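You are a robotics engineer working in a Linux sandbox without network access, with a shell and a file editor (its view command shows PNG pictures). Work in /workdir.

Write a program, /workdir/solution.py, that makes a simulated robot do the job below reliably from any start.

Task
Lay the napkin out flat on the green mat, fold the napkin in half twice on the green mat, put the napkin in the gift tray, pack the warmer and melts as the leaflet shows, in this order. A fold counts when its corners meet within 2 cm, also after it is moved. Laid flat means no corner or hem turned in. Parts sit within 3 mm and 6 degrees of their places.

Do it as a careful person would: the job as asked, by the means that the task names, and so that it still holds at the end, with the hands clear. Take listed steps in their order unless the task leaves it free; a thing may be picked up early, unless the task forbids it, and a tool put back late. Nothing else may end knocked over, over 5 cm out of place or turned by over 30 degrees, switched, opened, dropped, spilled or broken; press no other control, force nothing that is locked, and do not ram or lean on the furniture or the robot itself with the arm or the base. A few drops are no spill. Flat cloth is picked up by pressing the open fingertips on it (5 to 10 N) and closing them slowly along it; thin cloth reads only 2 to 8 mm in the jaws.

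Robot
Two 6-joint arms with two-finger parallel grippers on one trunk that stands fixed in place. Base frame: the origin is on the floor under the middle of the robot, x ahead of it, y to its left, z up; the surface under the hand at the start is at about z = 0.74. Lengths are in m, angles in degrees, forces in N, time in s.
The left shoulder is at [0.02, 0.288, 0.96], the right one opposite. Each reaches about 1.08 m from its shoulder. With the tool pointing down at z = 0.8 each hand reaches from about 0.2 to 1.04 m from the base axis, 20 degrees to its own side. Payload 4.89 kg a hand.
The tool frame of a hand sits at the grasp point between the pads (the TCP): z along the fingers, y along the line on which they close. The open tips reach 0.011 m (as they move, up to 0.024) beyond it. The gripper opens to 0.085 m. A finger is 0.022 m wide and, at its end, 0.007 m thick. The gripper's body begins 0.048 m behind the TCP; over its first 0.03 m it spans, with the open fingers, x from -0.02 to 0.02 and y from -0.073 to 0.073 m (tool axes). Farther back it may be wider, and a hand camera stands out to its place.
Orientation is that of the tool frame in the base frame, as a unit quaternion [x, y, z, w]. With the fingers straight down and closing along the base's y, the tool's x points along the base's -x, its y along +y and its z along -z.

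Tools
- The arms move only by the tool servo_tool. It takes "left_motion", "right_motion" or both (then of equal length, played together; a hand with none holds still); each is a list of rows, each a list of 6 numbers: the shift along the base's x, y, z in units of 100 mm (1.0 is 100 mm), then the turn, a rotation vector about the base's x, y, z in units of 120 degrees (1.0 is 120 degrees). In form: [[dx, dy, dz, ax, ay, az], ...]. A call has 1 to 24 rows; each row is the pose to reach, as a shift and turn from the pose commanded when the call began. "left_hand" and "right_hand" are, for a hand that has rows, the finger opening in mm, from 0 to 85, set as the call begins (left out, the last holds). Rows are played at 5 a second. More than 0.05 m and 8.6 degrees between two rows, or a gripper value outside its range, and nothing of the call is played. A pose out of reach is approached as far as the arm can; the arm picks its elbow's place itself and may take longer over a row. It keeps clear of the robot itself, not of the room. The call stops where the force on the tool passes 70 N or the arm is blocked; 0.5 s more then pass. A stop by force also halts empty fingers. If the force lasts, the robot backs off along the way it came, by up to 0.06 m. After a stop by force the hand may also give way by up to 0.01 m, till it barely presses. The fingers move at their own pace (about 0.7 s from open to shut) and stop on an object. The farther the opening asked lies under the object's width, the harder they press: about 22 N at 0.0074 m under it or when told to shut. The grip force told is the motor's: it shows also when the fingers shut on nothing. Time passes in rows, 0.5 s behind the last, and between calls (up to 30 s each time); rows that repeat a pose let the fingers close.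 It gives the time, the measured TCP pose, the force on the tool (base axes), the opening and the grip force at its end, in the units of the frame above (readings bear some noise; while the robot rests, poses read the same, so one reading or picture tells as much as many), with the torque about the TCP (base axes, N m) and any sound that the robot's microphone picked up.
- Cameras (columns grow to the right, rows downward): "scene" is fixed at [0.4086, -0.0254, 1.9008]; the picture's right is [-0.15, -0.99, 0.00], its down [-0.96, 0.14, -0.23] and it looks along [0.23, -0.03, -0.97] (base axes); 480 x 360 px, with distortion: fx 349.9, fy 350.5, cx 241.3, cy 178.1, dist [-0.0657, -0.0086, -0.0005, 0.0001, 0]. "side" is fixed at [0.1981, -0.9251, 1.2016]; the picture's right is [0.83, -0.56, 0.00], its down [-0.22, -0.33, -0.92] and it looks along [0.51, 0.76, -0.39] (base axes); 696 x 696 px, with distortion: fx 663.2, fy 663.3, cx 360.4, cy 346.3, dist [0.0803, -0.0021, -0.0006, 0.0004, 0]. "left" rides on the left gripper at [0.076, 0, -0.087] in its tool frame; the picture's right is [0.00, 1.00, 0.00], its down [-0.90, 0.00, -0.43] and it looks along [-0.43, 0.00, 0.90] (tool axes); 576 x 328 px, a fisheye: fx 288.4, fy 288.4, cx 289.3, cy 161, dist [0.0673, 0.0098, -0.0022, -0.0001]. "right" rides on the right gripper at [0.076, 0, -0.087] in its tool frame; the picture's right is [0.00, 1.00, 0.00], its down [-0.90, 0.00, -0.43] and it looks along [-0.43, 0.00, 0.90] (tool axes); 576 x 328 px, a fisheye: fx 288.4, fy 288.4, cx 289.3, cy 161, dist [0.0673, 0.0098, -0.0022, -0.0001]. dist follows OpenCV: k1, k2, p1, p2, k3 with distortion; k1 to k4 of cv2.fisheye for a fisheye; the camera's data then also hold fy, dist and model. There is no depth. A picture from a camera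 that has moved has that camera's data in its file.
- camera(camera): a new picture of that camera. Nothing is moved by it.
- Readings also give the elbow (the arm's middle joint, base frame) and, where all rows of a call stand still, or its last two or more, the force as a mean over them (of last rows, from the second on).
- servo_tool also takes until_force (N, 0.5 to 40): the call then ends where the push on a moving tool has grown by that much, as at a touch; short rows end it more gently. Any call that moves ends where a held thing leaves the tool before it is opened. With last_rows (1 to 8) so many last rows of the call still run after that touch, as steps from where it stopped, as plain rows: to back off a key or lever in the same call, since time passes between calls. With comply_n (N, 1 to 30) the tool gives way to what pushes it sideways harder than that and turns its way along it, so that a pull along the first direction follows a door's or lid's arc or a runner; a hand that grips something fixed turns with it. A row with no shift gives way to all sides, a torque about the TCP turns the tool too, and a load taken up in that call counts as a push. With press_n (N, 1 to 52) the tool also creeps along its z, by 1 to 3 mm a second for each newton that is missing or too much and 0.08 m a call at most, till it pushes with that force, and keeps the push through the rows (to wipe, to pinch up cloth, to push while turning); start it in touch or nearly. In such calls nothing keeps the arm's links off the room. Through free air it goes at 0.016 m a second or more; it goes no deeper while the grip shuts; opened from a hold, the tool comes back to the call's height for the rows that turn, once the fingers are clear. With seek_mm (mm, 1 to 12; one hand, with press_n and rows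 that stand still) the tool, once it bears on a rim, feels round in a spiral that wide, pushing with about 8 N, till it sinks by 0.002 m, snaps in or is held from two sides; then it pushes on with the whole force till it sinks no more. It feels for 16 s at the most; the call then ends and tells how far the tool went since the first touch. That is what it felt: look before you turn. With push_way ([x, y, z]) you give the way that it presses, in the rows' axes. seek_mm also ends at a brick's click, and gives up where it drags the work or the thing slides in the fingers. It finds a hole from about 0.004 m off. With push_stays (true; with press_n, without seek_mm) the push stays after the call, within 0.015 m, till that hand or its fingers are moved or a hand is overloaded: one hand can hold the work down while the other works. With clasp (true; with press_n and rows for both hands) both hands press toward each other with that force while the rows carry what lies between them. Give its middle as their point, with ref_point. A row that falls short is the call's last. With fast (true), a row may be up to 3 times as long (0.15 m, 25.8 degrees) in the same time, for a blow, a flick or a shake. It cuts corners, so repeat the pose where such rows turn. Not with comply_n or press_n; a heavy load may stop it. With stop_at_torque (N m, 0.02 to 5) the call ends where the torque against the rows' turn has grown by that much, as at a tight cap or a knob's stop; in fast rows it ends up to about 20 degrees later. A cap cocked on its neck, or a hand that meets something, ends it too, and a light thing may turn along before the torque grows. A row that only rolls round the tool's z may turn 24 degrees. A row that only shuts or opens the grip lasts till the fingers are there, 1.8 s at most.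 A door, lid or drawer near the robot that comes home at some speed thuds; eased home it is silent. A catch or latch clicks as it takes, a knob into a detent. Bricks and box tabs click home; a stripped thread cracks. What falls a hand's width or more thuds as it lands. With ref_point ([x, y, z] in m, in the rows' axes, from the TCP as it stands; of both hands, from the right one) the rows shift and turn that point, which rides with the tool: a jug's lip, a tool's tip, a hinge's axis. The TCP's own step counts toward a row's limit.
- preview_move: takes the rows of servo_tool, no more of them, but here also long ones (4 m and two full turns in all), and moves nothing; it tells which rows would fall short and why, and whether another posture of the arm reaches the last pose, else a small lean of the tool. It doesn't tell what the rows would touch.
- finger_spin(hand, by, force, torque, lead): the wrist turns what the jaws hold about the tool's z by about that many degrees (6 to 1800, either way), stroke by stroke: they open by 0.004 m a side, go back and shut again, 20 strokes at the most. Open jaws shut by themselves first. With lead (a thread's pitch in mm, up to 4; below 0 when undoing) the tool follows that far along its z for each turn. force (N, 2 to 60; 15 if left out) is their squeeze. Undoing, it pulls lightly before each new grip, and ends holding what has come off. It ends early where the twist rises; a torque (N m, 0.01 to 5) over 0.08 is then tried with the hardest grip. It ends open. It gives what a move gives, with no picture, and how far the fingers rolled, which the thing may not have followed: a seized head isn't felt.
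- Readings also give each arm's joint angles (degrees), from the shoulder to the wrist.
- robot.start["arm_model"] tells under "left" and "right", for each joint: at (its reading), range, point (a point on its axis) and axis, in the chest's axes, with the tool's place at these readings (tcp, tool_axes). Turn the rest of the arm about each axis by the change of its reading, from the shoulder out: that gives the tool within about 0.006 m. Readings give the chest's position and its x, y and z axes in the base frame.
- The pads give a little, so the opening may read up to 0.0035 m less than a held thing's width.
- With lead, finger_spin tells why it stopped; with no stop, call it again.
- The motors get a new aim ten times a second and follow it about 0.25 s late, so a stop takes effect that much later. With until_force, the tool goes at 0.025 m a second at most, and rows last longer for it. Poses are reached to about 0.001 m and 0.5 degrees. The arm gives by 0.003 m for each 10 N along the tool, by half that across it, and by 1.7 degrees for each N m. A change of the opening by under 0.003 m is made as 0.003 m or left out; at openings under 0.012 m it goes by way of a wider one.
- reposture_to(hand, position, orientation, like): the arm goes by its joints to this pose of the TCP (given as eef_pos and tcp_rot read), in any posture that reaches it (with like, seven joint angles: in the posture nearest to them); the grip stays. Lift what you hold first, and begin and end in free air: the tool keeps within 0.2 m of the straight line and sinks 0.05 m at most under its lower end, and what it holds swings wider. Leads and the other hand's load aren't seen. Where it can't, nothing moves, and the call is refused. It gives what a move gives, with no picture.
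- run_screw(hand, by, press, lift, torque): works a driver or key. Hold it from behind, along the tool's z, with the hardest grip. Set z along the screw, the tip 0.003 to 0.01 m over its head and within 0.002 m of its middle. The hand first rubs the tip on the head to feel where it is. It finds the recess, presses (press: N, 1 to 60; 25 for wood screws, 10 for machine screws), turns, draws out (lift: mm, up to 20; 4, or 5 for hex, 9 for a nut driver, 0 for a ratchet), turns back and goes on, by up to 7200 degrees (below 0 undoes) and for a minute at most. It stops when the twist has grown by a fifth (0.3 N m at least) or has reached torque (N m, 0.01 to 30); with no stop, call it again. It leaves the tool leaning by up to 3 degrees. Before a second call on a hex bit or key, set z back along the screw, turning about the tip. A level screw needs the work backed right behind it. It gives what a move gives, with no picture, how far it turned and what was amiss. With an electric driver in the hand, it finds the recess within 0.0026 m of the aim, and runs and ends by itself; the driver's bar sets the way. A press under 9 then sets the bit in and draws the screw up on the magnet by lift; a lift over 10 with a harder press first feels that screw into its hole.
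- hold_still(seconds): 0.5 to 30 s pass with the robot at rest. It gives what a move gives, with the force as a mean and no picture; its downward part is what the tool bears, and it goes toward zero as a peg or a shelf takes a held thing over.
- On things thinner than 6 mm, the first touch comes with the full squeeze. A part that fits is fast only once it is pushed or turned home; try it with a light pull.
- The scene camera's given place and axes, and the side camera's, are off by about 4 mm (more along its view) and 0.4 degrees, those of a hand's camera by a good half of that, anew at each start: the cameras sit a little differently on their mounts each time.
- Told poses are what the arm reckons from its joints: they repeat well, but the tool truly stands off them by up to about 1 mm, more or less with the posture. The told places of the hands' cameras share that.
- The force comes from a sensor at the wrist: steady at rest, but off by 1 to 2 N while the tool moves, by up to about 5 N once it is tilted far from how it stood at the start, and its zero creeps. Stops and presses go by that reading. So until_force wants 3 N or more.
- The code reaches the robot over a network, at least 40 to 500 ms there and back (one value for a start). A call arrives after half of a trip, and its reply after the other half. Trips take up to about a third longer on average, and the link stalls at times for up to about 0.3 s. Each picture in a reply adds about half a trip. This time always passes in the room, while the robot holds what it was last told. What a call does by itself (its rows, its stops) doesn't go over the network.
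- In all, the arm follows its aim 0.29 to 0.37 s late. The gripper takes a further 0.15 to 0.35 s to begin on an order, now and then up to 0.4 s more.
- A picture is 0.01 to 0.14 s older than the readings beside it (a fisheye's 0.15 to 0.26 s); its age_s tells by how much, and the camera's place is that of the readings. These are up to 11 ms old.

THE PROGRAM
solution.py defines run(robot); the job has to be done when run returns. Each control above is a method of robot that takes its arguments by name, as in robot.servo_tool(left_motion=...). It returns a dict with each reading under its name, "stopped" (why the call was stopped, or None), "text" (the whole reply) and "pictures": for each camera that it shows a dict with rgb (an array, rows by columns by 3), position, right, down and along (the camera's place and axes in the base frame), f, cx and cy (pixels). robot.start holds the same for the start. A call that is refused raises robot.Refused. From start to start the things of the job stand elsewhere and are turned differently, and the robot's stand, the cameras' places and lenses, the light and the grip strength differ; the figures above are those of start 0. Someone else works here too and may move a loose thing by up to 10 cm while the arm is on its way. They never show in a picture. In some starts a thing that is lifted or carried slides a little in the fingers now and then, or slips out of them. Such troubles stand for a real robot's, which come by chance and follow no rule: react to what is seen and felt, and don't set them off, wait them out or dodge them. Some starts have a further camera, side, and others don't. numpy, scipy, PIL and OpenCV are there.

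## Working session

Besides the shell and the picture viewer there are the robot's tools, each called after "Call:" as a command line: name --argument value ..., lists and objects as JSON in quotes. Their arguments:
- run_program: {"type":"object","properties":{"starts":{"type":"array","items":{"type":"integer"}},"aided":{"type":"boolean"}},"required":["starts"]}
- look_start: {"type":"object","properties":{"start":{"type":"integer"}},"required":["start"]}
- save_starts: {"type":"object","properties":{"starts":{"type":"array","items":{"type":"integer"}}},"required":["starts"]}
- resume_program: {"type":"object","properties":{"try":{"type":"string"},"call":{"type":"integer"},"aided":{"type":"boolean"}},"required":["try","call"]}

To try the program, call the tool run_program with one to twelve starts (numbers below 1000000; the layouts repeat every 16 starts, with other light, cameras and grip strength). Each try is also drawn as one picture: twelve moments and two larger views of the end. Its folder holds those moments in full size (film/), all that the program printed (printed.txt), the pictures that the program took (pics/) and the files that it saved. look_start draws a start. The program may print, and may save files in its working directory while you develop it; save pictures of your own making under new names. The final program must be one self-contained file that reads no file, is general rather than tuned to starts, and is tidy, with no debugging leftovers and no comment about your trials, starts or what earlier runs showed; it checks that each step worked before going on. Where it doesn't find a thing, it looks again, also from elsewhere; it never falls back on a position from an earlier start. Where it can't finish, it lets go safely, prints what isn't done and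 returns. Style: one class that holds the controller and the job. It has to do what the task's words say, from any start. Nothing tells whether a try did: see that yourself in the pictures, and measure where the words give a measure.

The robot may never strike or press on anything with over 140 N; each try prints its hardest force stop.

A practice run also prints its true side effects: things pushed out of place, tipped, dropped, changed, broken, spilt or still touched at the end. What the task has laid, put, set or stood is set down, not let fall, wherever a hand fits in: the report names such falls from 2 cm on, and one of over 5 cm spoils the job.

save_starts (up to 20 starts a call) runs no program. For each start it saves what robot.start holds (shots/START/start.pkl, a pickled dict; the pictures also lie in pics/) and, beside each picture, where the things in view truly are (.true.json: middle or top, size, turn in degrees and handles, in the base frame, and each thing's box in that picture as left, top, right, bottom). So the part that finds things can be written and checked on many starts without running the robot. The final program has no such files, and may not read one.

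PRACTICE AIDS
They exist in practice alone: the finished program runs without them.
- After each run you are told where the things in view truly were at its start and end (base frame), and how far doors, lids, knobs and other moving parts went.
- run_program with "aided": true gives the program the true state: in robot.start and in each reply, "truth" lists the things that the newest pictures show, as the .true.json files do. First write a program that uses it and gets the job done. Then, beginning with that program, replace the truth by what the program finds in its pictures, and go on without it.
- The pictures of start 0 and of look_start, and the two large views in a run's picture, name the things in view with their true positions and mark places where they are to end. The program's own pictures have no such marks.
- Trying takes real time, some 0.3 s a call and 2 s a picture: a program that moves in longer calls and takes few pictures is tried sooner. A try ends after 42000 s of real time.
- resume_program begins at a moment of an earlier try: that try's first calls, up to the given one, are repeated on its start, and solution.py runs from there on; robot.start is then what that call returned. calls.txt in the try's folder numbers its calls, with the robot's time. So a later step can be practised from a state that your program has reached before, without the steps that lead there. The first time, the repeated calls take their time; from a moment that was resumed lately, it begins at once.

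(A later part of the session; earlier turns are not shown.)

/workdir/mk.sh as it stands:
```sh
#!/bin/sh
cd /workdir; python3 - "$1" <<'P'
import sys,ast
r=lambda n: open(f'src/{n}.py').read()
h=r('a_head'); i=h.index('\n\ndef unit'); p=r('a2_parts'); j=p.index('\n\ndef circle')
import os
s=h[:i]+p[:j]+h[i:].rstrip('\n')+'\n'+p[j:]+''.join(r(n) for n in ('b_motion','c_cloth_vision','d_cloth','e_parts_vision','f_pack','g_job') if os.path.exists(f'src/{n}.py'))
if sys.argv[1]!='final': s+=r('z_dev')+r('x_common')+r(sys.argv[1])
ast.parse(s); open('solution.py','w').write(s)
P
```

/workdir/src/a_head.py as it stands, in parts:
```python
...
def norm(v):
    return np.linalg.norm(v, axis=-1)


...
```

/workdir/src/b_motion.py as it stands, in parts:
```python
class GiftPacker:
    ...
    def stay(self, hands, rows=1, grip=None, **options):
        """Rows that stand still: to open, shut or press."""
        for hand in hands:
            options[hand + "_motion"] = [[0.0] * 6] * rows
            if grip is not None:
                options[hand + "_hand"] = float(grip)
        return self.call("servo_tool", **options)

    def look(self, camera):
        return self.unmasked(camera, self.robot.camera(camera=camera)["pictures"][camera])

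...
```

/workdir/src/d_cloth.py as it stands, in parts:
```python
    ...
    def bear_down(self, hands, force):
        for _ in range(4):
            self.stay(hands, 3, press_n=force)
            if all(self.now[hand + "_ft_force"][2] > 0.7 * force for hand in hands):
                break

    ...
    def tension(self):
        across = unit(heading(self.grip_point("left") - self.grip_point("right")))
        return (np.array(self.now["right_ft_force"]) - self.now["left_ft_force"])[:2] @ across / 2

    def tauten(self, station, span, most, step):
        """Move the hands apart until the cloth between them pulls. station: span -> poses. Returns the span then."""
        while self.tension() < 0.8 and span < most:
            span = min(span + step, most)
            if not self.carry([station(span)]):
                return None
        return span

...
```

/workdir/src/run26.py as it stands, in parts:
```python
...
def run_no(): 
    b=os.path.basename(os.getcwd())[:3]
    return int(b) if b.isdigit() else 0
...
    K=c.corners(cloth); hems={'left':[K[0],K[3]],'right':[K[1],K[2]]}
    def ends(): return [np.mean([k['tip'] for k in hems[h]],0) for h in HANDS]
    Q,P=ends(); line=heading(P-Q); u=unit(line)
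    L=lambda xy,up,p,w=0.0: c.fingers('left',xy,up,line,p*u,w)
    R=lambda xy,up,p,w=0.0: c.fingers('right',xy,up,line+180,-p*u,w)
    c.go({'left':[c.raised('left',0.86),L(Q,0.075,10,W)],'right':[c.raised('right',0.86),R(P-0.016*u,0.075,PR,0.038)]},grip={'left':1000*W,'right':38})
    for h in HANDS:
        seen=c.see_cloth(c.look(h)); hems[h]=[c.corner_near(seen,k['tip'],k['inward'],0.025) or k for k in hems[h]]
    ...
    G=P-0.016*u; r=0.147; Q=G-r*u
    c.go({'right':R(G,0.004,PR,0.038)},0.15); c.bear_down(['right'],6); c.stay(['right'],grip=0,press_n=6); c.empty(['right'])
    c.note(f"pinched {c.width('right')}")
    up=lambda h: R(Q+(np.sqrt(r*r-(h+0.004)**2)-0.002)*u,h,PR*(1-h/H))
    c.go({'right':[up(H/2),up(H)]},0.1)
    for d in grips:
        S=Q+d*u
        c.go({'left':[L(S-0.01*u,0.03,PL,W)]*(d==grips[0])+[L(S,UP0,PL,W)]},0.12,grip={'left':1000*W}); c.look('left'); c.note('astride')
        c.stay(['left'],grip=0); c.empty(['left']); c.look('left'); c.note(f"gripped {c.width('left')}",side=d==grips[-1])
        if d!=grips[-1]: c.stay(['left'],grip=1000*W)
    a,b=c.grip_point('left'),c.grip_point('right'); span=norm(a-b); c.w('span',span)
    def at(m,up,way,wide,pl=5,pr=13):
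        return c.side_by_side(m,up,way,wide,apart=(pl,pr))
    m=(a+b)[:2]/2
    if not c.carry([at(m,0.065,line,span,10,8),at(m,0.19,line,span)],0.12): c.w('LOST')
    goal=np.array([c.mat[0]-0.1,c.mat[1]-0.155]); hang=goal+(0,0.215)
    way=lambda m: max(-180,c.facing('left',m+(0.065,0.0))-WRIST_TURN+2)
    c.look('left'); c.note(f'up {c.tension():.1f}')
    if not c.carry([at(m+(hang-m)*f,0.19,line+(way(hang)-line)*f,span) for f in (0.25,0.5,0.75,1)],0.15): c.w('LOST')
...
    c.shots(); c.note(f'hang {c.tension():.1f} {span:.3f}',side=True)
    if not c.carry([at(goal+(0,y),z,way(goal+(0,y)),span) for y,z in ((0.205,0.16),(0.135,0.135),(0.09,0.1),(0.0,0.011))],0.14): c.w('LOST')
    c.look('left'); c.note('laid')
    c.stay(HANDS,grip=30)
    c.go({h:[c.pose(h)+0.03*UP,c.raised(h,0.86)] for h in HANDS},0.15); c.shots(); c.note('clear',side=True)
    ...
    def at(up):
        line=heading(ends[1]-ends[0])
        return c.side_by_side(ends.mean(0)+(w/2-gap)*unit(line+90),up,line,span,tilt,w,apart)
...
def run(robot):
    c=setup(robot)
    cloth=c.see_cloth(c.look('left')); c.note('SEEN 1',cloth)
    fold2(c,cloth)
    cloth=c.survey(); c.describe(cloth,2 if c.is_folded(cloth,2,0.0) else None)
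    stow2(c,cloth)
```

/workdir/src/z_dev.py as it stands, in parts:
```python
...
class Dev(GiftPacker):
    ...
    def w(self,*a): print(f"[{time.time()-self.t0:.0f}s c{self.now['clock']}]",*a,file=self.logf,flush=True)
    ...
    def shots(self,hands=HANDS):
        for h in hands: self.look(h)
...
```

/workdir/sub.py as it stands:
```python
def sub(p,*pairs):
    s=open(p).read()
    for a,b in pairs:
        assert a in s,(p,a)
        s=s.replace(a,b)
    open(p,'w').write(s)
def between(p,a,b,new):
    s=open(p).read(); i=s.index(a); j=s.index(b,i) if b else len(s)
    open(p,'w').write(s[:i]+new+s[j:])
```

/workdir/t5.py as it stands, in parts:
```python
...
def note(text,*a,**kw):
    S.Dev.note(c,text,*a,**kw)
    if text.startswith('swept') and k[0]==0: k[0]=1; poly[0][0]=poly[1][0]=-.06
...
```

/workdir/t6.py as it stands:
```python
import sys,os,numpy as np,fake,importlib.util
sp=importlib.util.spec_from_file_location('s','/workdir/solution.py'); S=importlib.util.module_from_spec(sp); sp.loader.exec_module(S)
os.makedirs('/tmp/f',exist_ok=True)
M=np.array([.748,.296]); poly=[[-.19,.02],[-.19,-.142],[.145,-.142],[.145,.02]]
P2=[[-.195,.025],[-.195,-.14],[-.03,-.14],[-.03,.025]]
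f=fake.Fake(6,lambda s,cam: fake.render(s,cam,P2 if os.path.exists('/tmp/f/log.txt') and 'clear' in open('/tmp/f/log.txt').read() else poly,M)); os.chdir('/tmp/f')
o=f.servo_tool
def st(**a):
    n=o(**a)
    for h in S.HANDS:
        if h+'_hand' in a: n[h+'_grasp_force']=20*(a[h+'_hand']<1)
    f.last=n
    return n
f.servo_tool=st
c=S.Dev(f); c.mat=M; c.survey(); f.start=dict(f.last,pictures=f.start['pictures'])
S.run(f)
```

Call:
resume_program --try "037_start70" --call 101 --aided true

```text
start 70: the program ran to its end; ended at 263 s after 56 calls; force stops 0; side effects: gift napkin is still touched; picture: runs/039_start70/film.png
truly, at the start (base frame, m): napkin middle [0.755, 0.252, 0.764], its own corners [[0.656, 0.276, 0.741], [0.73, 0.193, 0.741], [0.729, 0.228, 0.793], [0.885, 0.302, 0.742]], 22% lying open; green mat top [0.748, 0.298, 0.74], turned -90.0 degrees; gift tray top [0.635, -0.057, 0.758], turned -90.0 degrees; beeswax tealight middle [0.588, -0.227, 0.764], turned -90.0 degrees; melt warmer middle [0.787, -0.236, 0.781], turned 34.0 degrees; warmer dish middle [0.8, -0.36, 0.762], turned -44.0 degrees; pink wax melt middle [0.679, -0.362, 0.762], turned -90.0 degrees; green wax melt middle [0.679, -0.222, 0.762], turned -90.0 degrees; orange wax melt middle [0.605, -0.279, 0.762], turned 71.0 degrees; purple wax melt middle [0.679, -0.292, 0.762], turned -90.0 degrees; red wax melt middle [0.654, -0.439, 0.755], turned 4.0 degrees; gift board middle [0.686, -0.172, 0.746], turned -90.0 degrees; gift tray middle [0.682, -0.057, 0.765], turned -90.0 degrees
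truly, at the end (base frame, m): napkin middle [0.6, 0.09, 0.76], its own corners [[0.623, 0.195, 0.741], [0.634, 0.189, 0.741], [0.657, 0.191, 0.742], [0.635, 0.185, 0.741]], 24% lying open; green mat top [0.748, 0.298, 0.74], turned -90.0 degrees; gift tray top [0.635, -0.057, 0.758], turned -90.0 degrees; beeswax tealight middle [0.589, -0.227, 0.764], turned -90.0 degrees; melt warmer middle [0.787, -0.236, 0.781], turned 34.0 degrees; warmer dish middle [0.8, -0.36, 0.762], turned -44.0 degrees; pink wax melt middle [0.679, -0.362, 0.762], turned -90.0 degrees; green wax melt middle [0.679, -0.222, 0.762], turned -90.0 degrees; orange wax melt middle [0.605, -0.279, 0.762], turned 71.0 degrees; purple wax melt middle [0.679, -0.292, 0.762], turned -90.0 degrees; red wax melt middle [0.654, -0.439, 0.755], turned 4.0 degrees; gift tray middle [0.682, -0.057, 0.765], turned -90.0 degrees; gift board middle [0.686, -0.172, 0.746], turned -90.0 degrees; gift leaflet middle [1.081, -0.06, 0.873], turned -80.0 degrees
```

```bash
cd /workdir; grep -v "^\[.*\]    *\(look\|TEXT\)" runs/039*/log.txt | cut -c1-250; grep TEXT runs/039*/log.txt | sort | cut -c1-200 | uniq | tail -5; python3 sh.py v/a.png runs/039_start70 400 4 0.16 150 4l 5l 6l 7l 8l 9ls 10l 11lrs 12l 13lrs
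```

```text
[2s c187.8] N1 SEEN 1 area 0.0572 TRUE open 0.51 top 0.752 [[150, 14, 2], [-187, 21, 1], [-193, 23, 4], [138, 21, 1]]
[11s c191.4]    servo_tool {'left_motion': 13, 'left_hand': 40.0, 'right_motion': 13, 'right_hand': 38.0}  |l [0.7256, 0.3174, 0.8394][-90.0, 0.0, -10.0] F[0.1, 0.1, -0.2] w0.04 g0.0 |r [0.7236, 0.1625, 0.8394][89.0, 0.0, 10.0] F[-0.1, -0.2, 0.0] w0.
[15s c191.4] N2 tips [[-192, 23], [148, 11], [-197, -137], [153, -139]]  TRUE open 0.51 top 0.752 [[150, 14, 2], [-187, 21, 1], [-193, 23, 4], [138, 21, 1]]
[22s c193.3]    servo_tool {'right_motion': 4}  |r [0.7259, 0.1699, 0.7689][90.0, -0.0, 10.0] F[0.1, -0.2, 0.7] w0.038 g0.1
[33s c194.6]    servo_tool {'press_n': 6, 'right_motion': 3}  |r [0.7259, 0.1707, 0.7656][90.0, -0.0, 10.0] F[-0.2, -0.5, 3.2] w0.038 g0.3
[44s c196.0]    servo_tool {'press_n': 6, 'right_motion': 3}  |r [0.7261, 0.1708, 0.7656][90.0, -0.0, 10.0] F[-1.4, -0.6, 6.0] w0.0383 g0.3
[73s c198.3]    servo_tool {'press_n': 6, 'right_motion': 1, 'right_hand': 0.0}  |r [0.7268, 0.171, 0.767][90.0, -0.0, 10.0] F[-1.1, 0.7, 7.2] w0.0029 g27.3
[73s c198.3] N3 pinched 0.0029  TRUE open 0.51 top 0.752 [[150, 14, 2], [-187, 21, 1], [-193, 23, 4], [138, 21, 1]]
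[98s c199.8]    servo_tool {'right_motion': 4}  |r [0.7249, 0.1857, 0.8107][90.0, 0.0, -0.0] F[-0.2, -0.1, -0.7] w0.0023 g27.7
[133s c201.8]    servo_tool {'left_motion': 6, 'left_hand': 40.0}  |l [0.7261, 0.2437, 0.7689][-90.0, -0.0, -25.0] F[0.1, -0.1, 0.4] w0.04 g0.0
[136s c201.8] N4 astride  TRUE open 0.43 top 0.804 [[139, -21, 2], [-177, -3, 1], [-184, -2, 3], [129, -13, 1]]
[246s c207.7]    servo_tool {'left_motion': 1, 'left_hand': 0.0}  |l [0.7261, 0.244, 0.7686][-90.0, -0.0, -25.0] F[0.4, 0.0, 2.0] w0.0035 g5.0
[249s c207.7] N5 gripped 0.0035  TRUE open 0.4 top 0.804 [[127, -18, 2], [-160, 2, 1], [-165, 3, 5], [118, -11, 1]]
[277s c209.3]    servo_tool {'left_motion': 1, 'left_hand': 40.0}  |l [0.7258, 0.2441, 0.7683][-90.0, -0.0, -25.0] F[0.0, -0.2, 0.4] w0.0397 g0.1
[297s c210.4]    servo_tool {'left_motion': 2, 'left_hand': 40.0}  |l [0.7258, 0.275, 0.7695][-90.0, -0.0, -25.0] F[0.8, -4.9, 2.6] w0.0397 g0.0
[300s c210.4] N6 astride  TRUE open 0.42 top 0.803 [[134, -16, 2], [-176, 4, 1], [-184, 5, 5], [130, -9, 2]]
[335s c212.3]    servo_tool {'left_motion': 1, 'left_hand': 0.0}  |l [0.7263, 0.2753, 0.7712][-90.0, 0.0, -26.0] F[-0.5, -4.6, 6.8] w0.0029 g28.0
[338s c212.3] N7 gripped 0.0029  TRUE open 0.37 top 0.804 [[109, -2, 1], [-148, 24, 1], [-152, 34, 5], [102, 4, 1]]
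[381s c214.8]    servo_tool {'left_motion': 1, 'left_hand': 40.0}  |l [0.726, 0.275, 0.772][-90.0, 0.0, -26.0] F[-0.1, -0.4, -0.6] w0.0397 g0.1
[400s c215.9]    servo_tool {'left_motion': 2, 'left_hand': 40.0}  |l [0.7263, 0.3045, 0.7665][-90.0, -0.0, -25.0] F[0.5, -5.4, 4.8] w0.0397 g0.4
[403s c215.9] N8 astride  TRUE open 0.4 top 0.804 [[121, 6, 1], [-147, 29, 1], [-151, 53, 4], [123, 10, 2]]
[508s c221.8]    servo_tool {'left_motion': 1, 'left_hand': 0.0}  |l [0.7262, 0.3055, 0.7677][-90.0, 0.0, -24.0] F[-0.8, -4.2, 7.1] w0.0043 g4.5
[526s c222.7]    servo_tool {'left_motion': 1}  |l [0.7262, 0.3055, 0.7677][-90.0, 0.0, -24.0] F[-0.8, -4.3, 6.9] w0.0043 g4.4
[533s c222.7] N9 gripped 0.0043  TRUE open 0.37 top 0.804 [[103, 24, 1], [-124, 46, 1], [-123, 71, 4], [104, 29, 2]]
[533s c222.7] span 0.11630294174868501
[581s c225.6]    servo_tool {'left_motion': 9, 'right_motion': 9}  |l [0.7247, 0.3021, 0.9521][-90.0, -0.0, -5.0] F[-0.3, -1.6, -0.5] w0.0029 g27.7 |r [0.726, 0.1769, 0.9564][90.0, -0.0, 13.0] F[0.1, 1.8, -0.3] w0.0023 g27.5
[584s c225.6] N10 up 1.7  TRUE open 0.09 top 0.983 [[-26, 48, 67], [-40, 48, 79], [-32, 75, 105], [-27, 52, 71]]
[647s c228.8]    servo_tool {'left_motion': 11, 'right_motion': 11}  |l [0.706, 0.3721, 0.9555][-165.0, -4.0, -1.0] F[-0.3, -0.5, -0.3] w0.0029 g27.7 |r [0.5857, 0.3378, 0.957][15.0, 14.0, 5.0] F[1.2, -0.1, -0.2] w0.0023 g27.6
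[664s c229.7]    servo_tool {'left_motion': 1, 'right_motion': 1}  |l [0.7076, 0.3719, 0.9554][-164.0, -5.0, -2.0] F[-3.0, -0.6, -0.1] w0.0029 g27.6 |r [0.5859, 0.3391, 0.9563][15.0, 12.0, 3.0] F[2.8, 0.6, 0.2] w0.0023 g27.9
[675s c229.7] N11 hang 3.0 0.120  TRUE open 0.08 top 0.986 [[4, 83, 71], [-1, 100, 82], [26, 103, 109], [7, 84, 74]]
[735s c233.2]    servo_tool {'left_motion': 12, 'right_motion': 12}  |l [0.7106, 0.1411, 0.7769][-180.0, -5.0, 0.0] F[-4.7, 0.6, 2.3] w0.0029 g27.1 |r [0.5831, 0.141, 0.7787][0.0, 13.0, -0.0] F[4.8, 0.6, 0.4] w0.0023 g27.7
[741s c233.2] N12 laid  TRUE open 0.22 top 0.808 [[12, -46, 1], [17, -58, 1], [38, -69, 5], [15, -61, 1]]
[779s c235.9]    servo_tool {'left_motion': 1, 'left_hand': 30.0, 'right_motion': 1, 'right_hand': 30.0}  |l [0.7098, 0.1414, 0.7772][-180.0, -5.0, 0.0] F[0.5, 0.1, 0.2] w0.0299 g0.2 |r [0.5838, 0.1411, 0.7791][0.0, 13.0, -0.0] F[0.1, 0.6, -0.2] w0.0
[797s c237.4]    servo_tool {'left_motion': 4, 'right_motion': 4}  |l [0.7112, 0.1413, 0.8592][-180.0, -5.0, 0.0] F[0.0, -0.1, -0.3] w0.0299 g0.1 |r [0.581, 0.1408, 0.8585][0.0, 13.0, -0.0] F[0.1, 0.2, -0.8] w0.0304 g0.1
[802s c237.4] N13 clear  TRUE open 0.27 top 0.762 [[12, -46, 1], [17, -59, 1], [35, -71, 3], [15, -62, 1]]
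[815s c243.3]    servo_tool {'left_motion': 24, 'left_hand': 85.0, 'right_motion': 24, 'right_hand': 85.0}  |l [0.6385, 0.3153, 1.1701][0.0, 0.0, 0.0] F[0.3, -0.2, -0.3] w0.0853 g0.0 |r [0.5783, -0.1438, 1.0][0.0, 0.0, 0.0] F[0.0, 0.5, -0.3] w0.0853 
[817s c243.3] N14 SEEN 2 1.6 0.3 0.5 1.6 [168 162 157 169] 0.017 area 0.0297 TRUE open 0.27 top 0.762 [[12, -46, 1], [17, -59, 1], [35, -71, 3], [15, -62, 1]]
[830s c249.1]    servo_tool {'left_motion': 24, 'left_hand': 38.0, 'right_motion': 24, 'right_hand': 38.0}  |l [0.5774, 0.1238, 0.8156][-16.0, 13.0, -1.0] F[-0.1, 0.4, 0.6] w0.0383 g0.0 |r [0.7166, 0.0849, 0.8153][164.0, -5.0, 3.0] F[0.3, 0.4, -0.2] 
[834s c249.1] N15 ends [[-179.0, -176.5], [-23.0, -220.0], [-178.7, -173.1], [-21.0, -217.3]]  TRUE open 0.27 top 0.762 [[12, -46, 1], [17, -59, 1], [35, -71, 3], [15, -62, 1]]
[844s c250.7]    servo_tool {'left_motion': 3, 'right_motion': 3}  |l [0.579, 0.1267, 0.7697][-16.0, 13.0, -2.0] F[-0.4, 0.2, 0.8] w0.0383 g0.0 |r [0.7168, 0.088, 0.7761][164.0, -4.0, 3.0] F[-3.5, -1.3, 17.2] w0.0389 g3.0
[844s c250.7] SHORT right [-0.001, 0.0, 0.008, 0.153, 0.326, -0.264]
[861s c252.1]    servo_tool {'press_n': 3, 'left_motion': 3, 'right_motion': 3}  |l [0.5798, 0.1268, 0.7677][-16.0, 13.0, -2.0] F[-0.6, -0.2, 1.7] w0.0383 g0.0 |r [0.7169, 0.0876, 0.7764][164.0, -5.0, 4.0] F[-3.2, -1.1, 4.7] w0.0383 g1.6
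[878s c253.4]    servo_tool {'press_n': 3, 'left_motion': 3, 'right_motion': 3}  |l [0.5797, 0.1267, 0.7671][-16.0, 13.0, -2.0] F[-0.3, -0.4, 2.0] w0.0383 g0.0 |r [0.7179, 0.0875, 0.7766][164.0, -5.0, 4.0] F[-0.6, 0.4, 1.1] w0.038 g0.0
[894s c254.8]    servo_tool {'press_n': 3, 'left_motion': 3, 'right_motion': 3}  |l [0.5805, 0.1269, 0.7662][-16.0, 13.0, -2.0] F[-0.4, 0.0, 1.4] w0.0383 g0.1 |r [0.7179, 0.0875, 0.7766][164.0, -5.0, 4.0] F[-0.3, 0.3, 2.9] w0.038 g0.2
[913s c256.1]    servo_tool {'press_n': 3, 'left_motion': 3, 'right_motion': 3}  |l [0.5804, 0.1266, 0.7656][-16.0, 13.0, -2.0] F[-0.3, 0.0, 1.9] w0.0383 g0.0 |r [0.7179, 0.0875, 0.7766][164.0, -5.0, 4.0] F[-0.2, 0.4, 3.3] w0.038 g0.4
[915s c256.1] N16 pinned  TRUE open 0.26 top 0.768 [[12, -46, 1], [17, -58, 1], [36, -70, 3], [15, -62, 1]]
[940s c257.8]    servo_tool {'press_n': 3, 'left_motion': 1, 'left_hand': 16.0, 'right_motion': 1, 'right_hand': 16.0}  |l [0.5833, 0.1367, 0.7672][-16.0, 13.0, -2.0] F[-0.3, -1.1, 5.8] w0.0145 g0.0 |r [0.7204, 0.0981, 0.7758][164.0, -5.0, 4.0] F[-0.
[964s c259.4]    servo_tool {'press_n': 3, 'left_motion': 1, 'left_hand': 0.0, 'right_motion': 1, 'right_hand': 0.0}  |l [0.5847, 0.1424, 0.7672][-16.0, 13.0, -2.0] F[-0.4, -0.5, 3.1] w0.0029 g4.8 |r [0.7217, 0.1036, 0.7748][164.0, -5.0, 4.0] F[-0.3,
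[980s c260.4]    servo_tool {'left_motion': 1, 'right_motion': 1}  |l [0.5847, 0.1424, 0.7672][-16.0, 13.0, -2.0] F[-0.2, -0.4, 3.1] w0.0029 g4.6 |r [0.7218, 0.1035, 0.7749][164.0, -5.0, 4.0] F[-0.2, -0.1, -0.3] w0.0 g22.8
[986s c260.4] N17 swept 0.0029 0.0  TRUE open 0.26 top 0.759 [[16, -47, 1], [20, -59, 1], [39, -72, 3], [18, -63, 1]]
[1030s c263.4]    servo_tool {'left_motion': 10, 'right_motion': 10}  |l [0.5657, 0.0041, 0.8186][-0.0, 13.0, 0.0] F[-0.3, 0.7, 0.2] w0.0023 g3.1 |r [0.7084, 0.0041, 0.8201][180.0, -5.0, 0.0] F[-0.1, 0.7, -0.3] w0.0 g22.8
```

View /workdir/v/a.png

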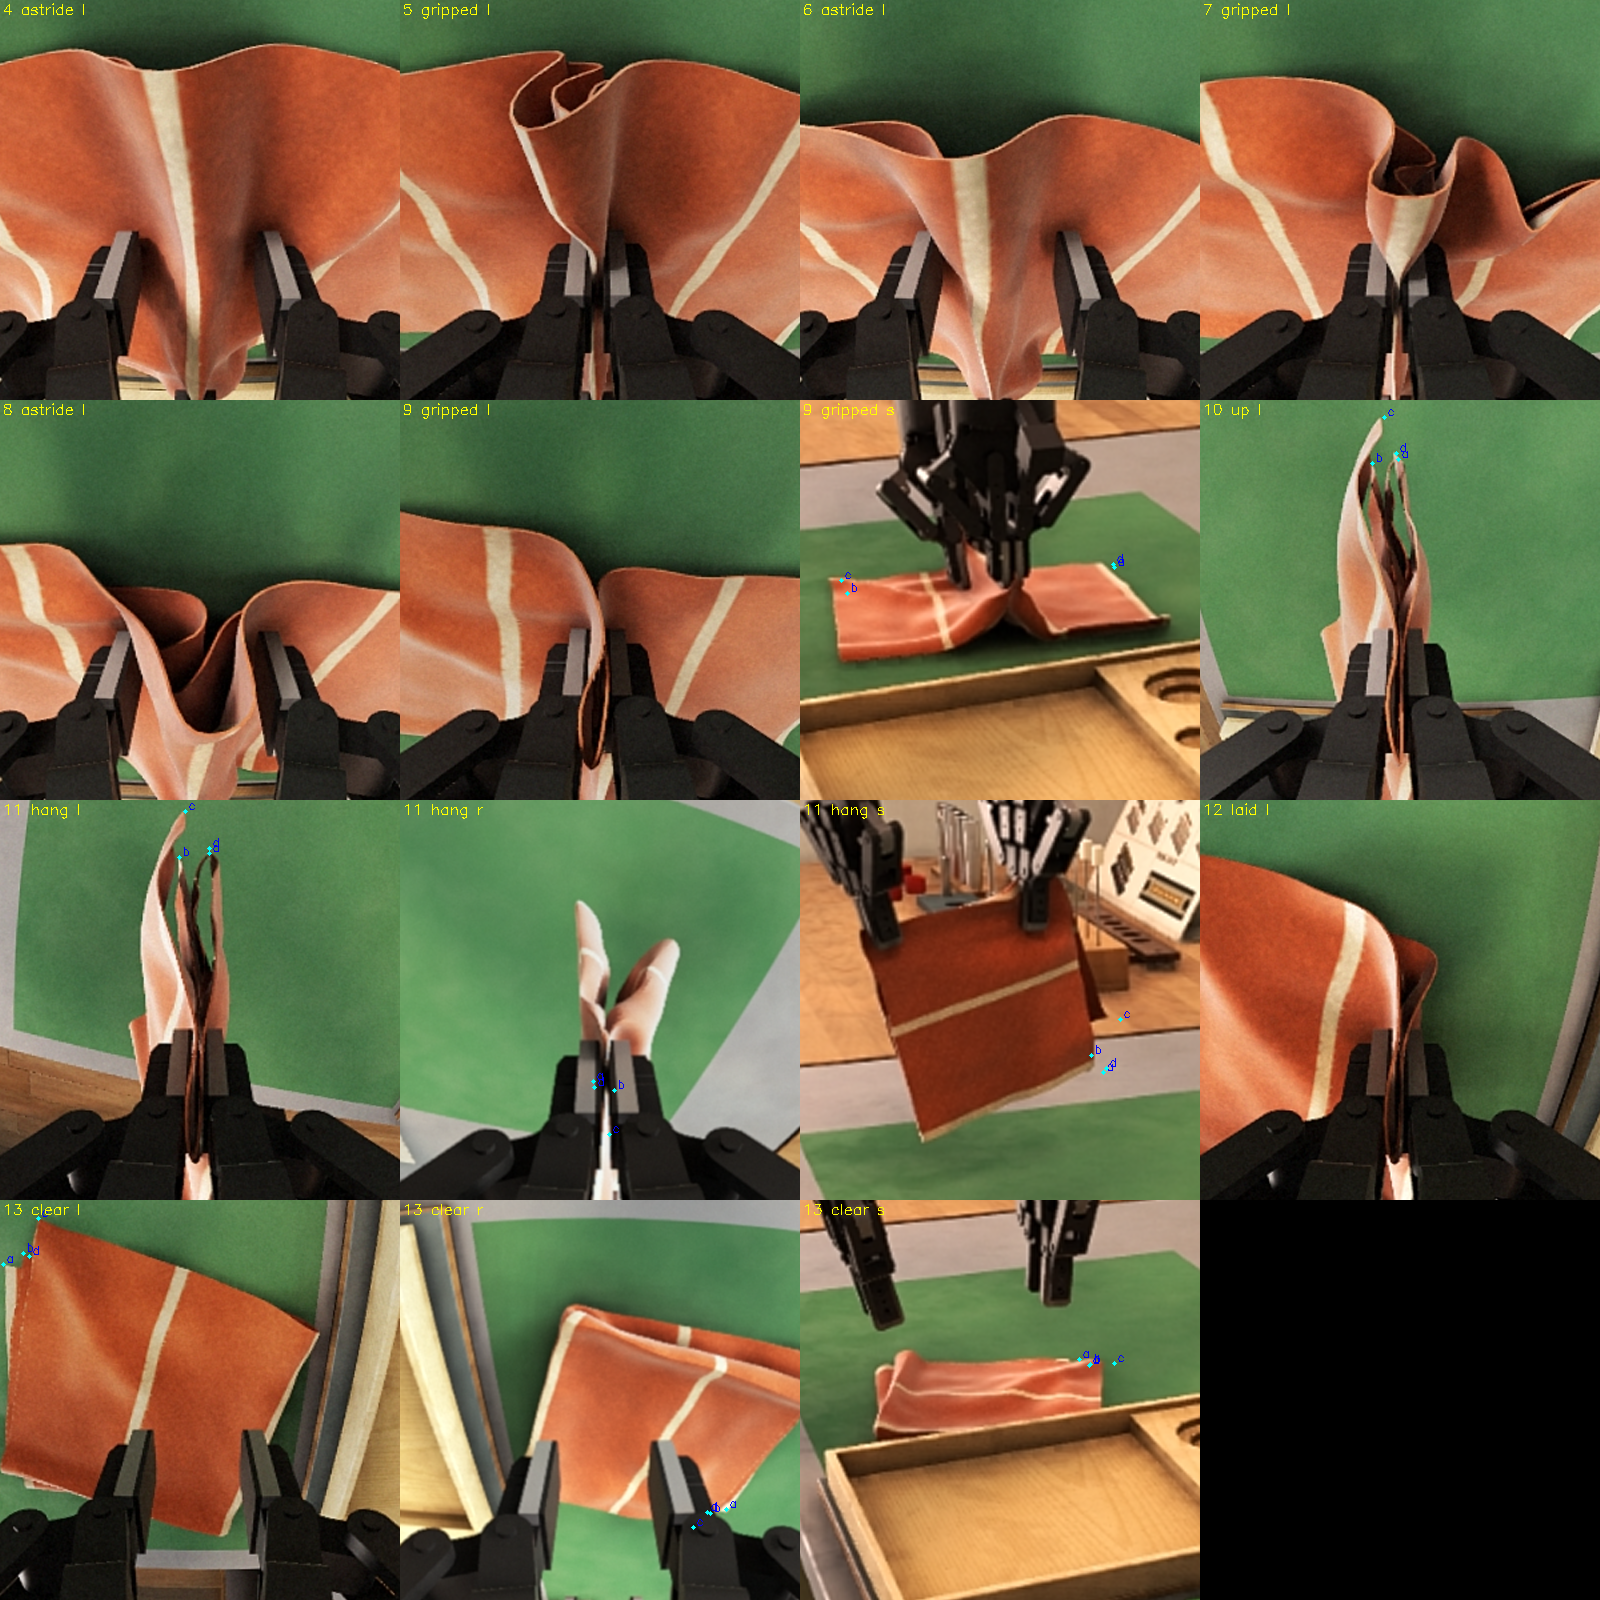

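```bash
cd /workdir
cat > sk.py <<'E'
import re,glob,sys,numpy as np,ast
for d in sorted(sum([glob.glob('runs/'+r+'_*') for r in sys.argv[1:]],[])):
    order=None; out=''
    for l in open(d+'/log.txt'):
        m=re.match(r'\[\d+s c([\d.]+)\] N\d+ (.*?) ?(area [\d.]+)? ?TRUE open (\S+) top (\S+) (\[\[.*\]\])',l)
        if not m: continue
        t=m.group(2); C=np.array(ast.literal_eval(m.group(6)),float)
        if t.startswith('SEEN 0'):
            i=np.argsort(C[:,0]); n=i[:2][np.argsort(C[i[:2],1])]; fa=i[2:][np.argsort(C[i[2:],1])]; order=[fa[0],fa[1],n[1],n[0]]; K=C[order]
            d1=np.linalg.norm((K[1]-K[3])[:2]); d2=np.linalg.norm((K[0]-K[2])[:2]); out=f'{d[5:]} own{order} diag {d1:.0f} {d2:.0f} shear {(d1-d2)/1.414:+.0f}'
        elif order is None: continue
        elif t.startswith('hang') and 'span' not in t:
            K=C[order]; out+=f' | hang dx {K[1,0]-K[0,0]:+.0f} {K[2,0]-K[3,0]:+.0f} dy {K[1,1]-K[0,1]:+.0f} {K[2,1]-K[3,1]:+.0f} dz {K[1,2]-K[0,2]:+.0f} {K[2,2]-K[3,2]:+.0f}'
        elif t.startswith('SEEN'):
            K=C[order]; print(out+f' | laid dx {K[1,0]-K[0,0]:+.0f} {K[2,0]-K[3,0]:+.0f} dy {K[1,1]-K[0,1]:+.0f} {K[2,1]-K[3,1]:+.0f}'); order=None
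E
python3 sk.py 033 034 037
```

```text
033_start32 own[np.int64(2), np.int64(1), np.int64(0), np.int64(3)] diag 441 473 shear -22 | hang dx -7 -12 dy +18 +6 dz +2 +1 | laid dx -11 -14 dy +14 +6
033_start33 own[np.int64(1), np.int64(0), np.int64(3), np.int64(2)] diag 446 463 shear -12 | hang dx -11 +4 dy +2 +15 dz +10 +2 | laid dx -10 +3 dy -6 +3
033_start35 own[np.int64(1), np.int64(2), np.int64(3), np.int64(0)] diag 457 447 shear +7 | hang dx +23 +3 dy +41 +15 dz +5 +2 | laid dx +24 +7 dy -6 +2
033_start36 own[np.int64(3), np.int64(0), np.int64(1), np.int64(2)] diag 463 456 shear +5 | hang dx -2 -5 dy +9 +20 dz -7 +2 | laid dx +1 +1 dy +6 +4
033_start37 own[np.int64(2), np.int64(3), np.int64(0), np.int64(1)] diag 449 458 shear -6 | hang dx -4 +0 dy +25 +23 dz +4 -2 | laid dx -63 +6 dy +32 +27
033_start37 own[np.int64(0), np.int64(1), np.int64(2), np.int64(3)] diag 450 470 shear -14 | hang dx -4 -11 dy +26 +9 dz -2 +1 | laid dx -6 -13 dy +11 +24
033_start38 own[np.int64(0), np.int64(1), np.int64(2), np.int64(3)] diag 448 468 shear -14 | hang dx -6 -9 dy +12 +14 dz -5 -2 | laid dx -9 -8 dy +10 +6
033_start39 own[np.int64(0), np.int64(3), np.int64(2), np.int64(1)] diag 449 473 shear -16 | hang dx -13 -8 dy +19 +5 dz +4 -2 | laid dx -11 -5 dy +3 +5
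033_start40 own[np.int64(0), np.int64(1), np.int64(2), np.int64(3)] diag 465 464 shear +0 | hang dx -2 -3 dy +18 +6 dz +0 +4 | laid dx -3 +1 dy +6 -1
033_start45 own[np.int64(0), np.int64(1), np.int64(2), np.int64(3)] diag 449 468 shear -14 | hang dx -18 -21 dy +7 +20 dz +1 +23 | laid dx -17 -22 dy +4 -22
033_start46 own[np.int64(1), np.int64(0), np.int64(3), np.int64(2)] diag 458 458 shear +0 | hang dx +9 +2 dy +8 +12 dz +7 +1 | laid dx +43 -1 dy +42 +7
034_start52 own[np.int64(0), np.int64(1), np.int64(2), np.int64(3)] diag 430 466 shear -26 | hang dx -25 -13 dy +0 +37 dz +14 +32 | laid dx -22 -8 dy -12 -15
034_start53 own[np.int64(3), np.int64(0), np.int64(1), np.int64(2)] diag 466 467 shear -1 | hang dx +0 -4 dy +24 +1 dz -4 +3 | laid dx -2 -1 dy +6 +4
034_start54 own[np.int64(0), np.int64(3), np.int64(2), np.int64(1)] diag 451 467 shear -12 | laid dx -16 -16 dy +313 +306
034_start54 own[np.int64(1), np.int64(0), np.int64(3), np.int64(2)] diag 474 457 shear +12 | hang dx +8 +9 dy +1 +16 dz -2 +6 | laid dx +5 +8 dy +6 +0
034_start55 own[np.int64(1), np.int64(0), np.int64(3), np.int64(2)] diag 472 453 shear +13 | hang dx +6 +3 dy +24 +16 dz -2 +4 | laid dx +1 +5 dy +4 +3
034_start56 own[np.int64(1), np.int64(2), np.int64(3), np.int64(0)] diag 460 467 shear -5 | hang dx +0 -4 dy +20 +24 dz +1 -11 | laid dx +0 +3 dy +6 +9
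034_start57 own[np.int64(2), np.int64(3), np.int64(0), np.int64(1)] diag 438 464 shear -19 | laid dx -5 +5 dy +296 +307
034_start57 own[np.int64(1), np.int64(2), np.int64(3), np.int64(0)] diag 466 458 shear +6 | hang dx +4 +13 dy +4 +13 dz +0 +5 | laid dx +1 +8 dy +5 +1
034_start58 own[np.int64(3), np.int64(0), np.int64(1), np.int64(2)] diag 469 436 shear +23 | hang dx +30 +18 dy +12 +5 dz +15 +1 | laid dx +27 +19 dy -12 +4
034_start60 own[np.int64(0), np.int64(1), np.int64(2), np.int64(3)] diag 459 469 shear -7 | hang dx -10 -8 dy +16 +11 dz +2 +6 | laid dx -9 -3 dy +8 +3
034_start62 own[np.int64(0), np.int64(1), np.int64(2), np.int64(3)] diag 472 461 shear +8 | hang dx +9 -1 dy +22 +20 dz -8 +5 | laid dx +2 -1 dy +4 +2
034_start63 own[np.int64(3), np.int64(0), np.int64(1), np.int64(2)] diag 472 462 shear +7 | hang dx +4 +11 dy +18 +15 dz +4 +0 | laid dx +3 +10 dy -1 +5
037_start64 own[np.int64(2), np.int64(3), np.int64(0), np.int64(1)] diag 458 474 shear -11 | hang dx +0 -10 dy +6 +21 dz +0 -4 | laid dx -7 -2 dy +7 +9
037_start65 own[np.int64(0), np.int64(3), np.int64(2), np.int64(1)] diag 463 468 shear -3 | hang dx -7 -6 dy +7 +10 dz -7 +3 | laid dx -8 -6 dy +13 +0
037_start66 own[np.int64(3), np.int64(2), np.int64(1), np.int64(0)] diag 470 472 shear -1 | hang dx +3 -3 dy +18 +5 dz -3 +1 | laid dx -1 -3 dy +7 +5
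037_start69 own[np.int64(3), np.int64(0), np.int64(1), np.int64(2)] diag 469 453 shear +11 | hang dx +4 +6 dy +8 -1 dz -3 +6 | laid dx -1 +7 dy +7 +2
037_start70 own[np.int64(0), np.int64(3), np.int64(2), np.int64(1)] diag 461 477 shear -11 | hang dx -10 -9 dy -4 +5 dz -2 +3 | laid dx -12 -6 dy +7 +2
037_start71 own[np.int64(0), np.int64(1), np.int64(2), np.int64(3)] diag 465 468 shear -2 | hang dx -5 -5 dy +11 +6 dz -5 -1 | laid dx -4 -5 dy +11 +3
037_start72 own[np.int64(0), np.int64(1), np.int64(2), np.int64(3)] diag 471 461 shear +6 | hang dx +8 -1 dy +22 +6 dz -8 -3 | laid dx +2 +1 dy +7 +7
037_start73 own[np.int64(0), np.int64(1), np.int64(2), np.int64(3)] diag 460 470 shear -7 | hang dx -7 -11 dy +17 +10 dz -5 +4 | laid dx -10 -6 dy +6 +3
037_start74 own[np.int64(3), np.int64(0), np.int64(1), np.int64(2)] diag 470 467 shear +2 | hang dx -4 +5 dy +2 +22 dz +4 +4 | laid dx +0 +4 dy +2 +1
037_start75 own[np.int64(3), np.int64(0), np.int64(1), np.int64(2)] diag 472 450 shear +15 | hang dx +6 -2 dy +39 +9 dz -13 +2 | laid dx +27 -3 dy +47 +3
```

```bash
cd /workdir; python3 - <<'P'
import sub
sub.sub('src/run26.py',
("def fold2(c,cloth,H=0.05,grips=(0.086,0.054,0.026),PL=25,PR=10,W=0.04,UP0=0.003):","def fold2(c,cloth,H=0.05,grips=(0.024,),PL=25,PR=10,W=0.034,UP0=0.006,press=0,off=0.0):"),
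("S=Q+d*u\n","S=Q+d*u+(off,0.0)\n"),
("        c.stay(['left'],grip=0); c.empty","        if press: c.bear_down(['left'],press)\n        c.stay(['left'],grip=0,**({'press_n':press} if press else {})); c.empty"),
("c.mat[1]-0.155]","c.mat[1]-0.14]"),
("    c.look('left'); c.note(f'up {c.tension():.1f}')\n","    span=c.tauten(lambda w: at(m,0.19,line,w),span,span+0.012,0.002) or span\n    c.look('left'); c.note(f'up {c.tension():.1f} {span:.3f}')\n"),
("    span=c.tauten(lambda w: at(hang,0.19,way(hang),w),span,span+0.016,0.004) or span\n",""),
("c.shots(); c.note(f'hang","c.note(f'hang"),
("    fold2(c,cloth)\n","    v=[{},dict(press=3,PL=18,UP0=0.005),dict(off=-0.005)][(run_no()-40)%3]; c.w('VAR',v)\n    fold2(c,cloth,**v)\n"))
P
./mk.sh run26; rm -f /tmp/f/log.txt; python3 t6.py 2>&1 | tail; grep -c . /tmp/f/log.txt; tail -1 /tmp/f/log.txt
```

```text
72
[1s c53.6] N16 left in bay  TRUE open 0.22 top 0.81 [[-92, -20, 1], [-18, -103, 1], [-19, -68, 53], [137, 6, 2]]
```

Call:
resume_program --try "037_start70" --call 101 --aided true

```text
start 70: the program ran to its end; ended at 225 s after 29 calls; force stops 0; side effects: none; picture: runs/040_start70/film.png
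truly, at the start (base frame, m): napkin middle [0.755, 0.252, 0.764], its own corners [[0.656, 0.276, 0.741], [0.73, 0.193, 0.741], [0.729, 0.228, 0.793], [0.885, 0.302, 0.742]], 22% lying open; green mat top [0.748, 0.298, 0.74], turned -90.0 degrees; gift tray top [0.635, -0.057, 0.758], turned -90.0 degrees; beeswax tealight middle [0.588, -0.227, 0.764], turned -90.0 degrees; melt warmer middle [0.787, -0.236, 0.781], turned 34.0 degrees; warmer dish middle [0.8, -0.36, 0.762], turned -44.0 degrees; pink wax melt middle [0.679, -0.362, 0.762], turned -90.0 degrees; green wax melt middle [0.679, -0.222, 0.762], turned -90.0 degrees; orange wax melt middle [0.605, -0.279, 0.762], turned 71.0 degrees; purple wax melt middle [0.679, -0.292, 0.762], turned -90.0 degrees; red wax melt middle [0.654, -0.439, 0.755], turned 4.0 degrees; gift board middle [0.686, -0.172, 0.746], turned -90.0 degrees; gift tray middle [0.682, -0.057, 0.765], turned -90.0 degrees
truly, at the end (base frame, m): napkin middle [0.615, 0.325, 0.76], its own corners [[0.621, 0.323, 0.741], [0.539, 0.344, 0.741], [0.711, 0.396, 0.743], [0.699, 0.365, 0.741]], 22% lying open; green mat top [0.748, 0.298, 0.74], turned -90.0 degrees; gift tray top [0.635, -0.057, 0.758], turned -90.0 degrees; beeswax tealight middle [0.588, -0.227, 0.764], turned -90.0 degrees; melt warmer middle [0.787, -0.236, 0.781], turned 34.0 degrees; warmer dish middle [0.8, -0.36, 0.762], turned -44.0 degrees; pink wax melt middle [0.679, -0.362, 0.762], turned -90.0 degrees; green wax melt middle [0.679, -0.222, 0.762], turned -90.0 degrees; orange wax melt middle [0.605, -0.279, 0.762], turned 71.0 degrees; purple wax melt middle [0.679, -0.292, 0.762], turned -90.0 degrees; red wax melt middle [0.654, -0.439, 0.755],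 turned 4.0 degrees; gift tray middle [0.682, -0.057, 0.765], turned -90.0 degrees; gift board middle [0.686, -0.172, 0.746], turned -90.0 degrees
```

Call:
resume_program --try "037_start70" --call 101 --aided true

```text
start 70: the program ran to its end; ended at 256 s after 59 calls; force stops 0; side effects: none; picture: runs/041_start70/film.png
truly, at the start (base frame, m): napkin middle [0.755, 0.252, 0.764], its own corners [[0.656, 0.276, 0.741], [0.73, 0.193, 0.741], [0.729, 0.228, 0.793], [0.885, 0.302, 0.742]], 22% lying open; green mat top [0.748, 0.298, 0.74], turned -90.0 degrees; gift tray top [0.635, -0.057, 0.758], turned -90.0 degrees; beeswax tealight middle [0.588, -0.227, 0.764], turned -90.0 degrees; melt warmer middle [0.787, -0.236, 0.781], turned 34.0 degrees; warmer dish middle [0.8, -0.36, 0.762], turned -44.0 degrees; pink wax melt middle [0.679, -0.362, 0.762], turned -90.0 degrees; green wax melt middle [0.679, -0.222, 0.762], turned -90.0 degrees; orange wax melt middle [0.605, -0.279, 0.762], turned 71.0 degrees; purple wax melt middle [0.679, -0.292, 0.762], turned -90.0 degrees; red wax melt middle [0.654, -0.439, 0.755], turned 4.0 degrees; gift board middle [0.686, -0.172, 0.746], turned -90.0 degrees; gift tray middle [0.682, -0.057, 0.765], turned -90.0 degrees
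truly, at the end (base frame, m): napkin middle [0.637, -0.056, 0.764], its own corners [[0.701, 0.034, 0.759], [0.678, 0.042, 0.763], [0.739, 0.011, 0.759], [0.715, 0.013, 0.759]], 28% lying open; green mat top [0.748, 0.298, 0.74], turned -90.0 degrees; gift tray top [0.635, -0.057, 0.758], turned -90.0 degrees; beeswax tealight middle [0.588, -0.227, 0.764], turned -90.0 degrees; melt warmer middle [0.787, -0.236, 0.781], turned 34.0 degrees; warmer dish middle [0.8, -0.36, 0.762], turned -44.0 degrees; pink wax melt middle [0.679, -0.362, 0.762], turned -90.0 degrees; green wax melt middle [0.679, -0.222, 0.762], turned -90.0 degrees; orange wax melt middle [0.605, -0.279, 0.762], turned 71.0 degrees; purple wax melt middle [0.679, -0.292, 0.762], turned -90.0 degrees; red wax melt middle [0.654, -0.439, 0.755], turned 4.0 degrees; gift board middle [0.686, -0.172, 0.746], turned -90.0 degrees; gift tray middle [0.682, -0.057, 0.765], turned -90.0 degrees; gift leaflet middle [1.081, -0.06, 0.873], turned -80.0 degrees
```

```bash
cd /workdir; for r in 040 041; do grep -v "^\[.*\]    *\(look\|TEXT\)" runs/$r*/log.txt | grep "N[0-9]\|VAR\|LOST\|SHORT\|span\|hand': 0" | cut -c1-200; done
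```

```text
[2s c187.8] N1 SEEN 1 area 0.0573 TRUE open 0.51 top 0.752 [[150, 14, 2], [-187, 21, 1], [-193, 23, 4], [138, 21, 1]]
[2s c187.8] VAR {}
[13s c191.4] N2 tips [[-191, 25], [150, 11], [-197, -137], [153, -139]]  TRUE open 0.51 top 0.752 [[150, 14, 2], [-187, 21, 1], [-193, 23, 4], [138, 21, 1]]
[55s c196.7]    servo_tool {'press_n': 6, 'right_motion': 1, 'right_hand': 0.0}  |r [0.7269, 0.1707, 0.767][89.0, 1.0, 10.0] F[0.4, 1.2, 7.0] w0.0043 g16.3
[55s c196.7] N3 pinched 0.0043  TRUE open 0.51 top 0.752 [[150, 14, 2], [-187, 21, 1], [-193, 23, 4], [138, 21, 1]]
[104s c199.8] N4 astride  TRUE open 0.46 top 0.797 [[150, -19, 2], [-182, -2, 1], [-189, 0, 3], [139, -13, 1]]
[124s c201.5]    servo_tool {'left_motion': 1, 'left_hand': 0.0}  |l [0.7269, 0.3063, 0.7726][-90.0, -0.0, -25.0] F[0.0, -0.3, 0.6] w0.0017 g28.2
[130s c201.5] N5 gripped 0.0017  TRUE open 0.44 top 0.797 [[149, -20, 2], [-179, 0, 1], [-180, 5, 3], [137, -14, 1]]
[130s c201.5] span 0.11672731544523345
[188s c205.3] N6 up 1.0 0.119  TRUE open 0.11 top 0.947 [[13, -87, 2], [-71, -126, 1], [-28, 4, 25], [-9, -9, 25]]
[235s c208.4] N7 hang 0.5 0.119  TRUE open 0.1 top 0.947 [[-129, 30, 3], [-205, 53, 1], [-45, 92, 26], [-54, 83, 25]]
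[257s c209.8] LOST
[260s c209.8] N8 laid  TRUE open 0.13 top 0.905 [[-127, 26, 3], [-209, 48, 1], [-45, 100, 1], [-52, 76, 1]]
[286s c212.8] N9 clear  TRUE open 0.22 top 0.803 [[-127, 27, 1], [-209, 48, 1], [-37, 100, 3], [-49, 69, 1]]
[301s c218.6] N10 SEEN None 1.6 1.4 2.2 2.8 [130 168 117 137] 0.032 area 0.0243 TRUE open 0.22 top 0.803 [[-127, 27, 1], [-209, 48, 1], [-37, 100, 3], [-49, 69, 1]]
[2s c187.8] N1 SEEN 1 area 0.0573 TRUE open 0.51 top 0.752 [[150, 14, 2], [-187, 21, 1], [-193, 23, 4], [138, 21, 1]]
[2s c187.8] VAR {'press': 3, 'PL': 18, 'UP0': 0.005}
[13s c191.4] N2 tips [[-192, 23], [148, 11], [-197, -137], [153, -139]]  TRUE open 0.51 top 0.752 [[150, 14, 2], [-187, 21, 1], [-193, 23, 4], [138, 21, 1]]
[51s c197.5]    servo_tool {'press_n': 6, 'right_motion': 1, 'right_hand': 0.0}  |r [0.7257, 0.1707, 0.7669][90.0, 0.0, 10.0] F[0.3, 0.0, 5.3] w0.0023 g26.9
[51s c197.5] N3 pinched 0.0023  TRUE open 0.51 top 0.752 [[150, 14, 2], [-187, 21, 1], [-193, 23, 4], [138, 21, 1]]
[96s c200.5] N4 astride  TRUE open 0.43 top 0.803 [[143, -15, 2], [-181, -3, 1], [-190, -4, 4], [134, -8, 1]]
[159s c205.5]    servo_tool {'press_n': 3, 'left_motion': 1, 'left_hand': 0.0}  |l [0.7256, 0.302, 0.7669][-90.0, 0.0, -19.0] F[-0.4, 0.0, 2.3] w0.002 g27.8
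[165s c205.5] N5 gripped 0.002  TRUE open 0.41 top 0.802 [[136, -10, 2], [-169, 5, 1], [-177, 6, 2], [126, -3, 1]]
[165s c205.5] span 0.1174847358746936
[289s c214.1] N6 up 0.7 0.129  TRUE open 0.11 top 0.951 [[-16, -41, 21], [-64, -42, 28], [-59, 11, 42], [-19, -9, 38]]
[341s c217.2] N7 hang 0.0 0.129  TRUE open 0.1 top 0.952 [[-78, 62, 22], [-105, 110, 25], [-46, 107, 38], [-53, 77, 37]]
[392s c220.4] N8 laid  TRUE open 0.27 top 0.773 [[-71, 22, 1], [-89, 30, 2], [-25, 14, 4], [-59, 3, 1]]
[424s c223.6] N9 clear  TRUE open 0.28 top 0.77 [[-71, 22, 1], [-89, 31, 3], [-25, 15, 4], [-59, 3, 1]]
[439s c229.5] N10 SEEN None 2.0 0.8 0.4 0.4 [168 162 164 161] 0.031 area 0.0306 TRUE open 0.28 top 0.77 [[-71, 22, 1], [-89, 31, 3], [-25, 15, 4], [-59, 3, 1]]
[460s c236.3] N11 ends [[-188.0, -157.0], [-26.0, -149.5], [-198.7, -157.2], [-27.8, -147.1]]  TRUE open 0.28 top 0.77 [[-71, 22, 1], [-89, 31, 3], [-25, 15, 4], [-59, 3, 1]]
[500s c242.0] N12 pinned  TRUE open 0.28 top 0.771 [[-71, 22, 1], [-90, 31, 3], [-25, 15, 4], [-59, 3, 1]]
[535s c245.4]    servo_tool {'press_n': 3, 'left_motion': 1, 'left_hand': 0.0, 'right_motion': 1, 'right_hand': 0.0}  |l [0.5609, 0.1631, 0.7672][3.0, 13.0, 3.0] F[0.1, 0.0, 5.9] w0.0072 g19.4 |r [0.7
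[541s c245.4] N13 swept 0.0072 0.0023  TRUE open 0.26 top 0.774 [[-71, 23, 1], [-90, 32, 3], [-23, 16, 3], [-59, 3, 1]]
[581s c248.6] N14 over  TRUE open 0.23 top 0.822 [[-53, -148, 1], [-73, -138, 4], [-7, -172, 1], [-42, -169, 1]]
[622s c251.5] N15 landed  TRUE open 0.26 top 0.796 [[-51, -257, 19], [-74, -250, 23], [-9, -280, 21], [-36, -278, 19]]
[656s c255.2] N16 left in bay  TRUE open 0.28 top 0.785 [[-47, -262, 19], [-70, -254, 23], [-9, -285, 19], [-33, -283, 19]]
```

```bash
cd /workdir; python3 sh.py v/b.png runs/040_start70 400 4 0.16 150 4l 5ls 6l; python3 sh.py v/c.png runs/041_start70 400 4 0.16 150 4l 5ls 6l 7s 8l 9l 12r 13lr 15s 16s; python3 - <<'P'
import cv2,numpy as np
cv2.imwrite('/workdir/v/a.png',np.vstack([cv2.imread('/workdir/v/b.png'),cv2.imread('/workdir/v/c.png')]))
P
```

```text
(no output)
```

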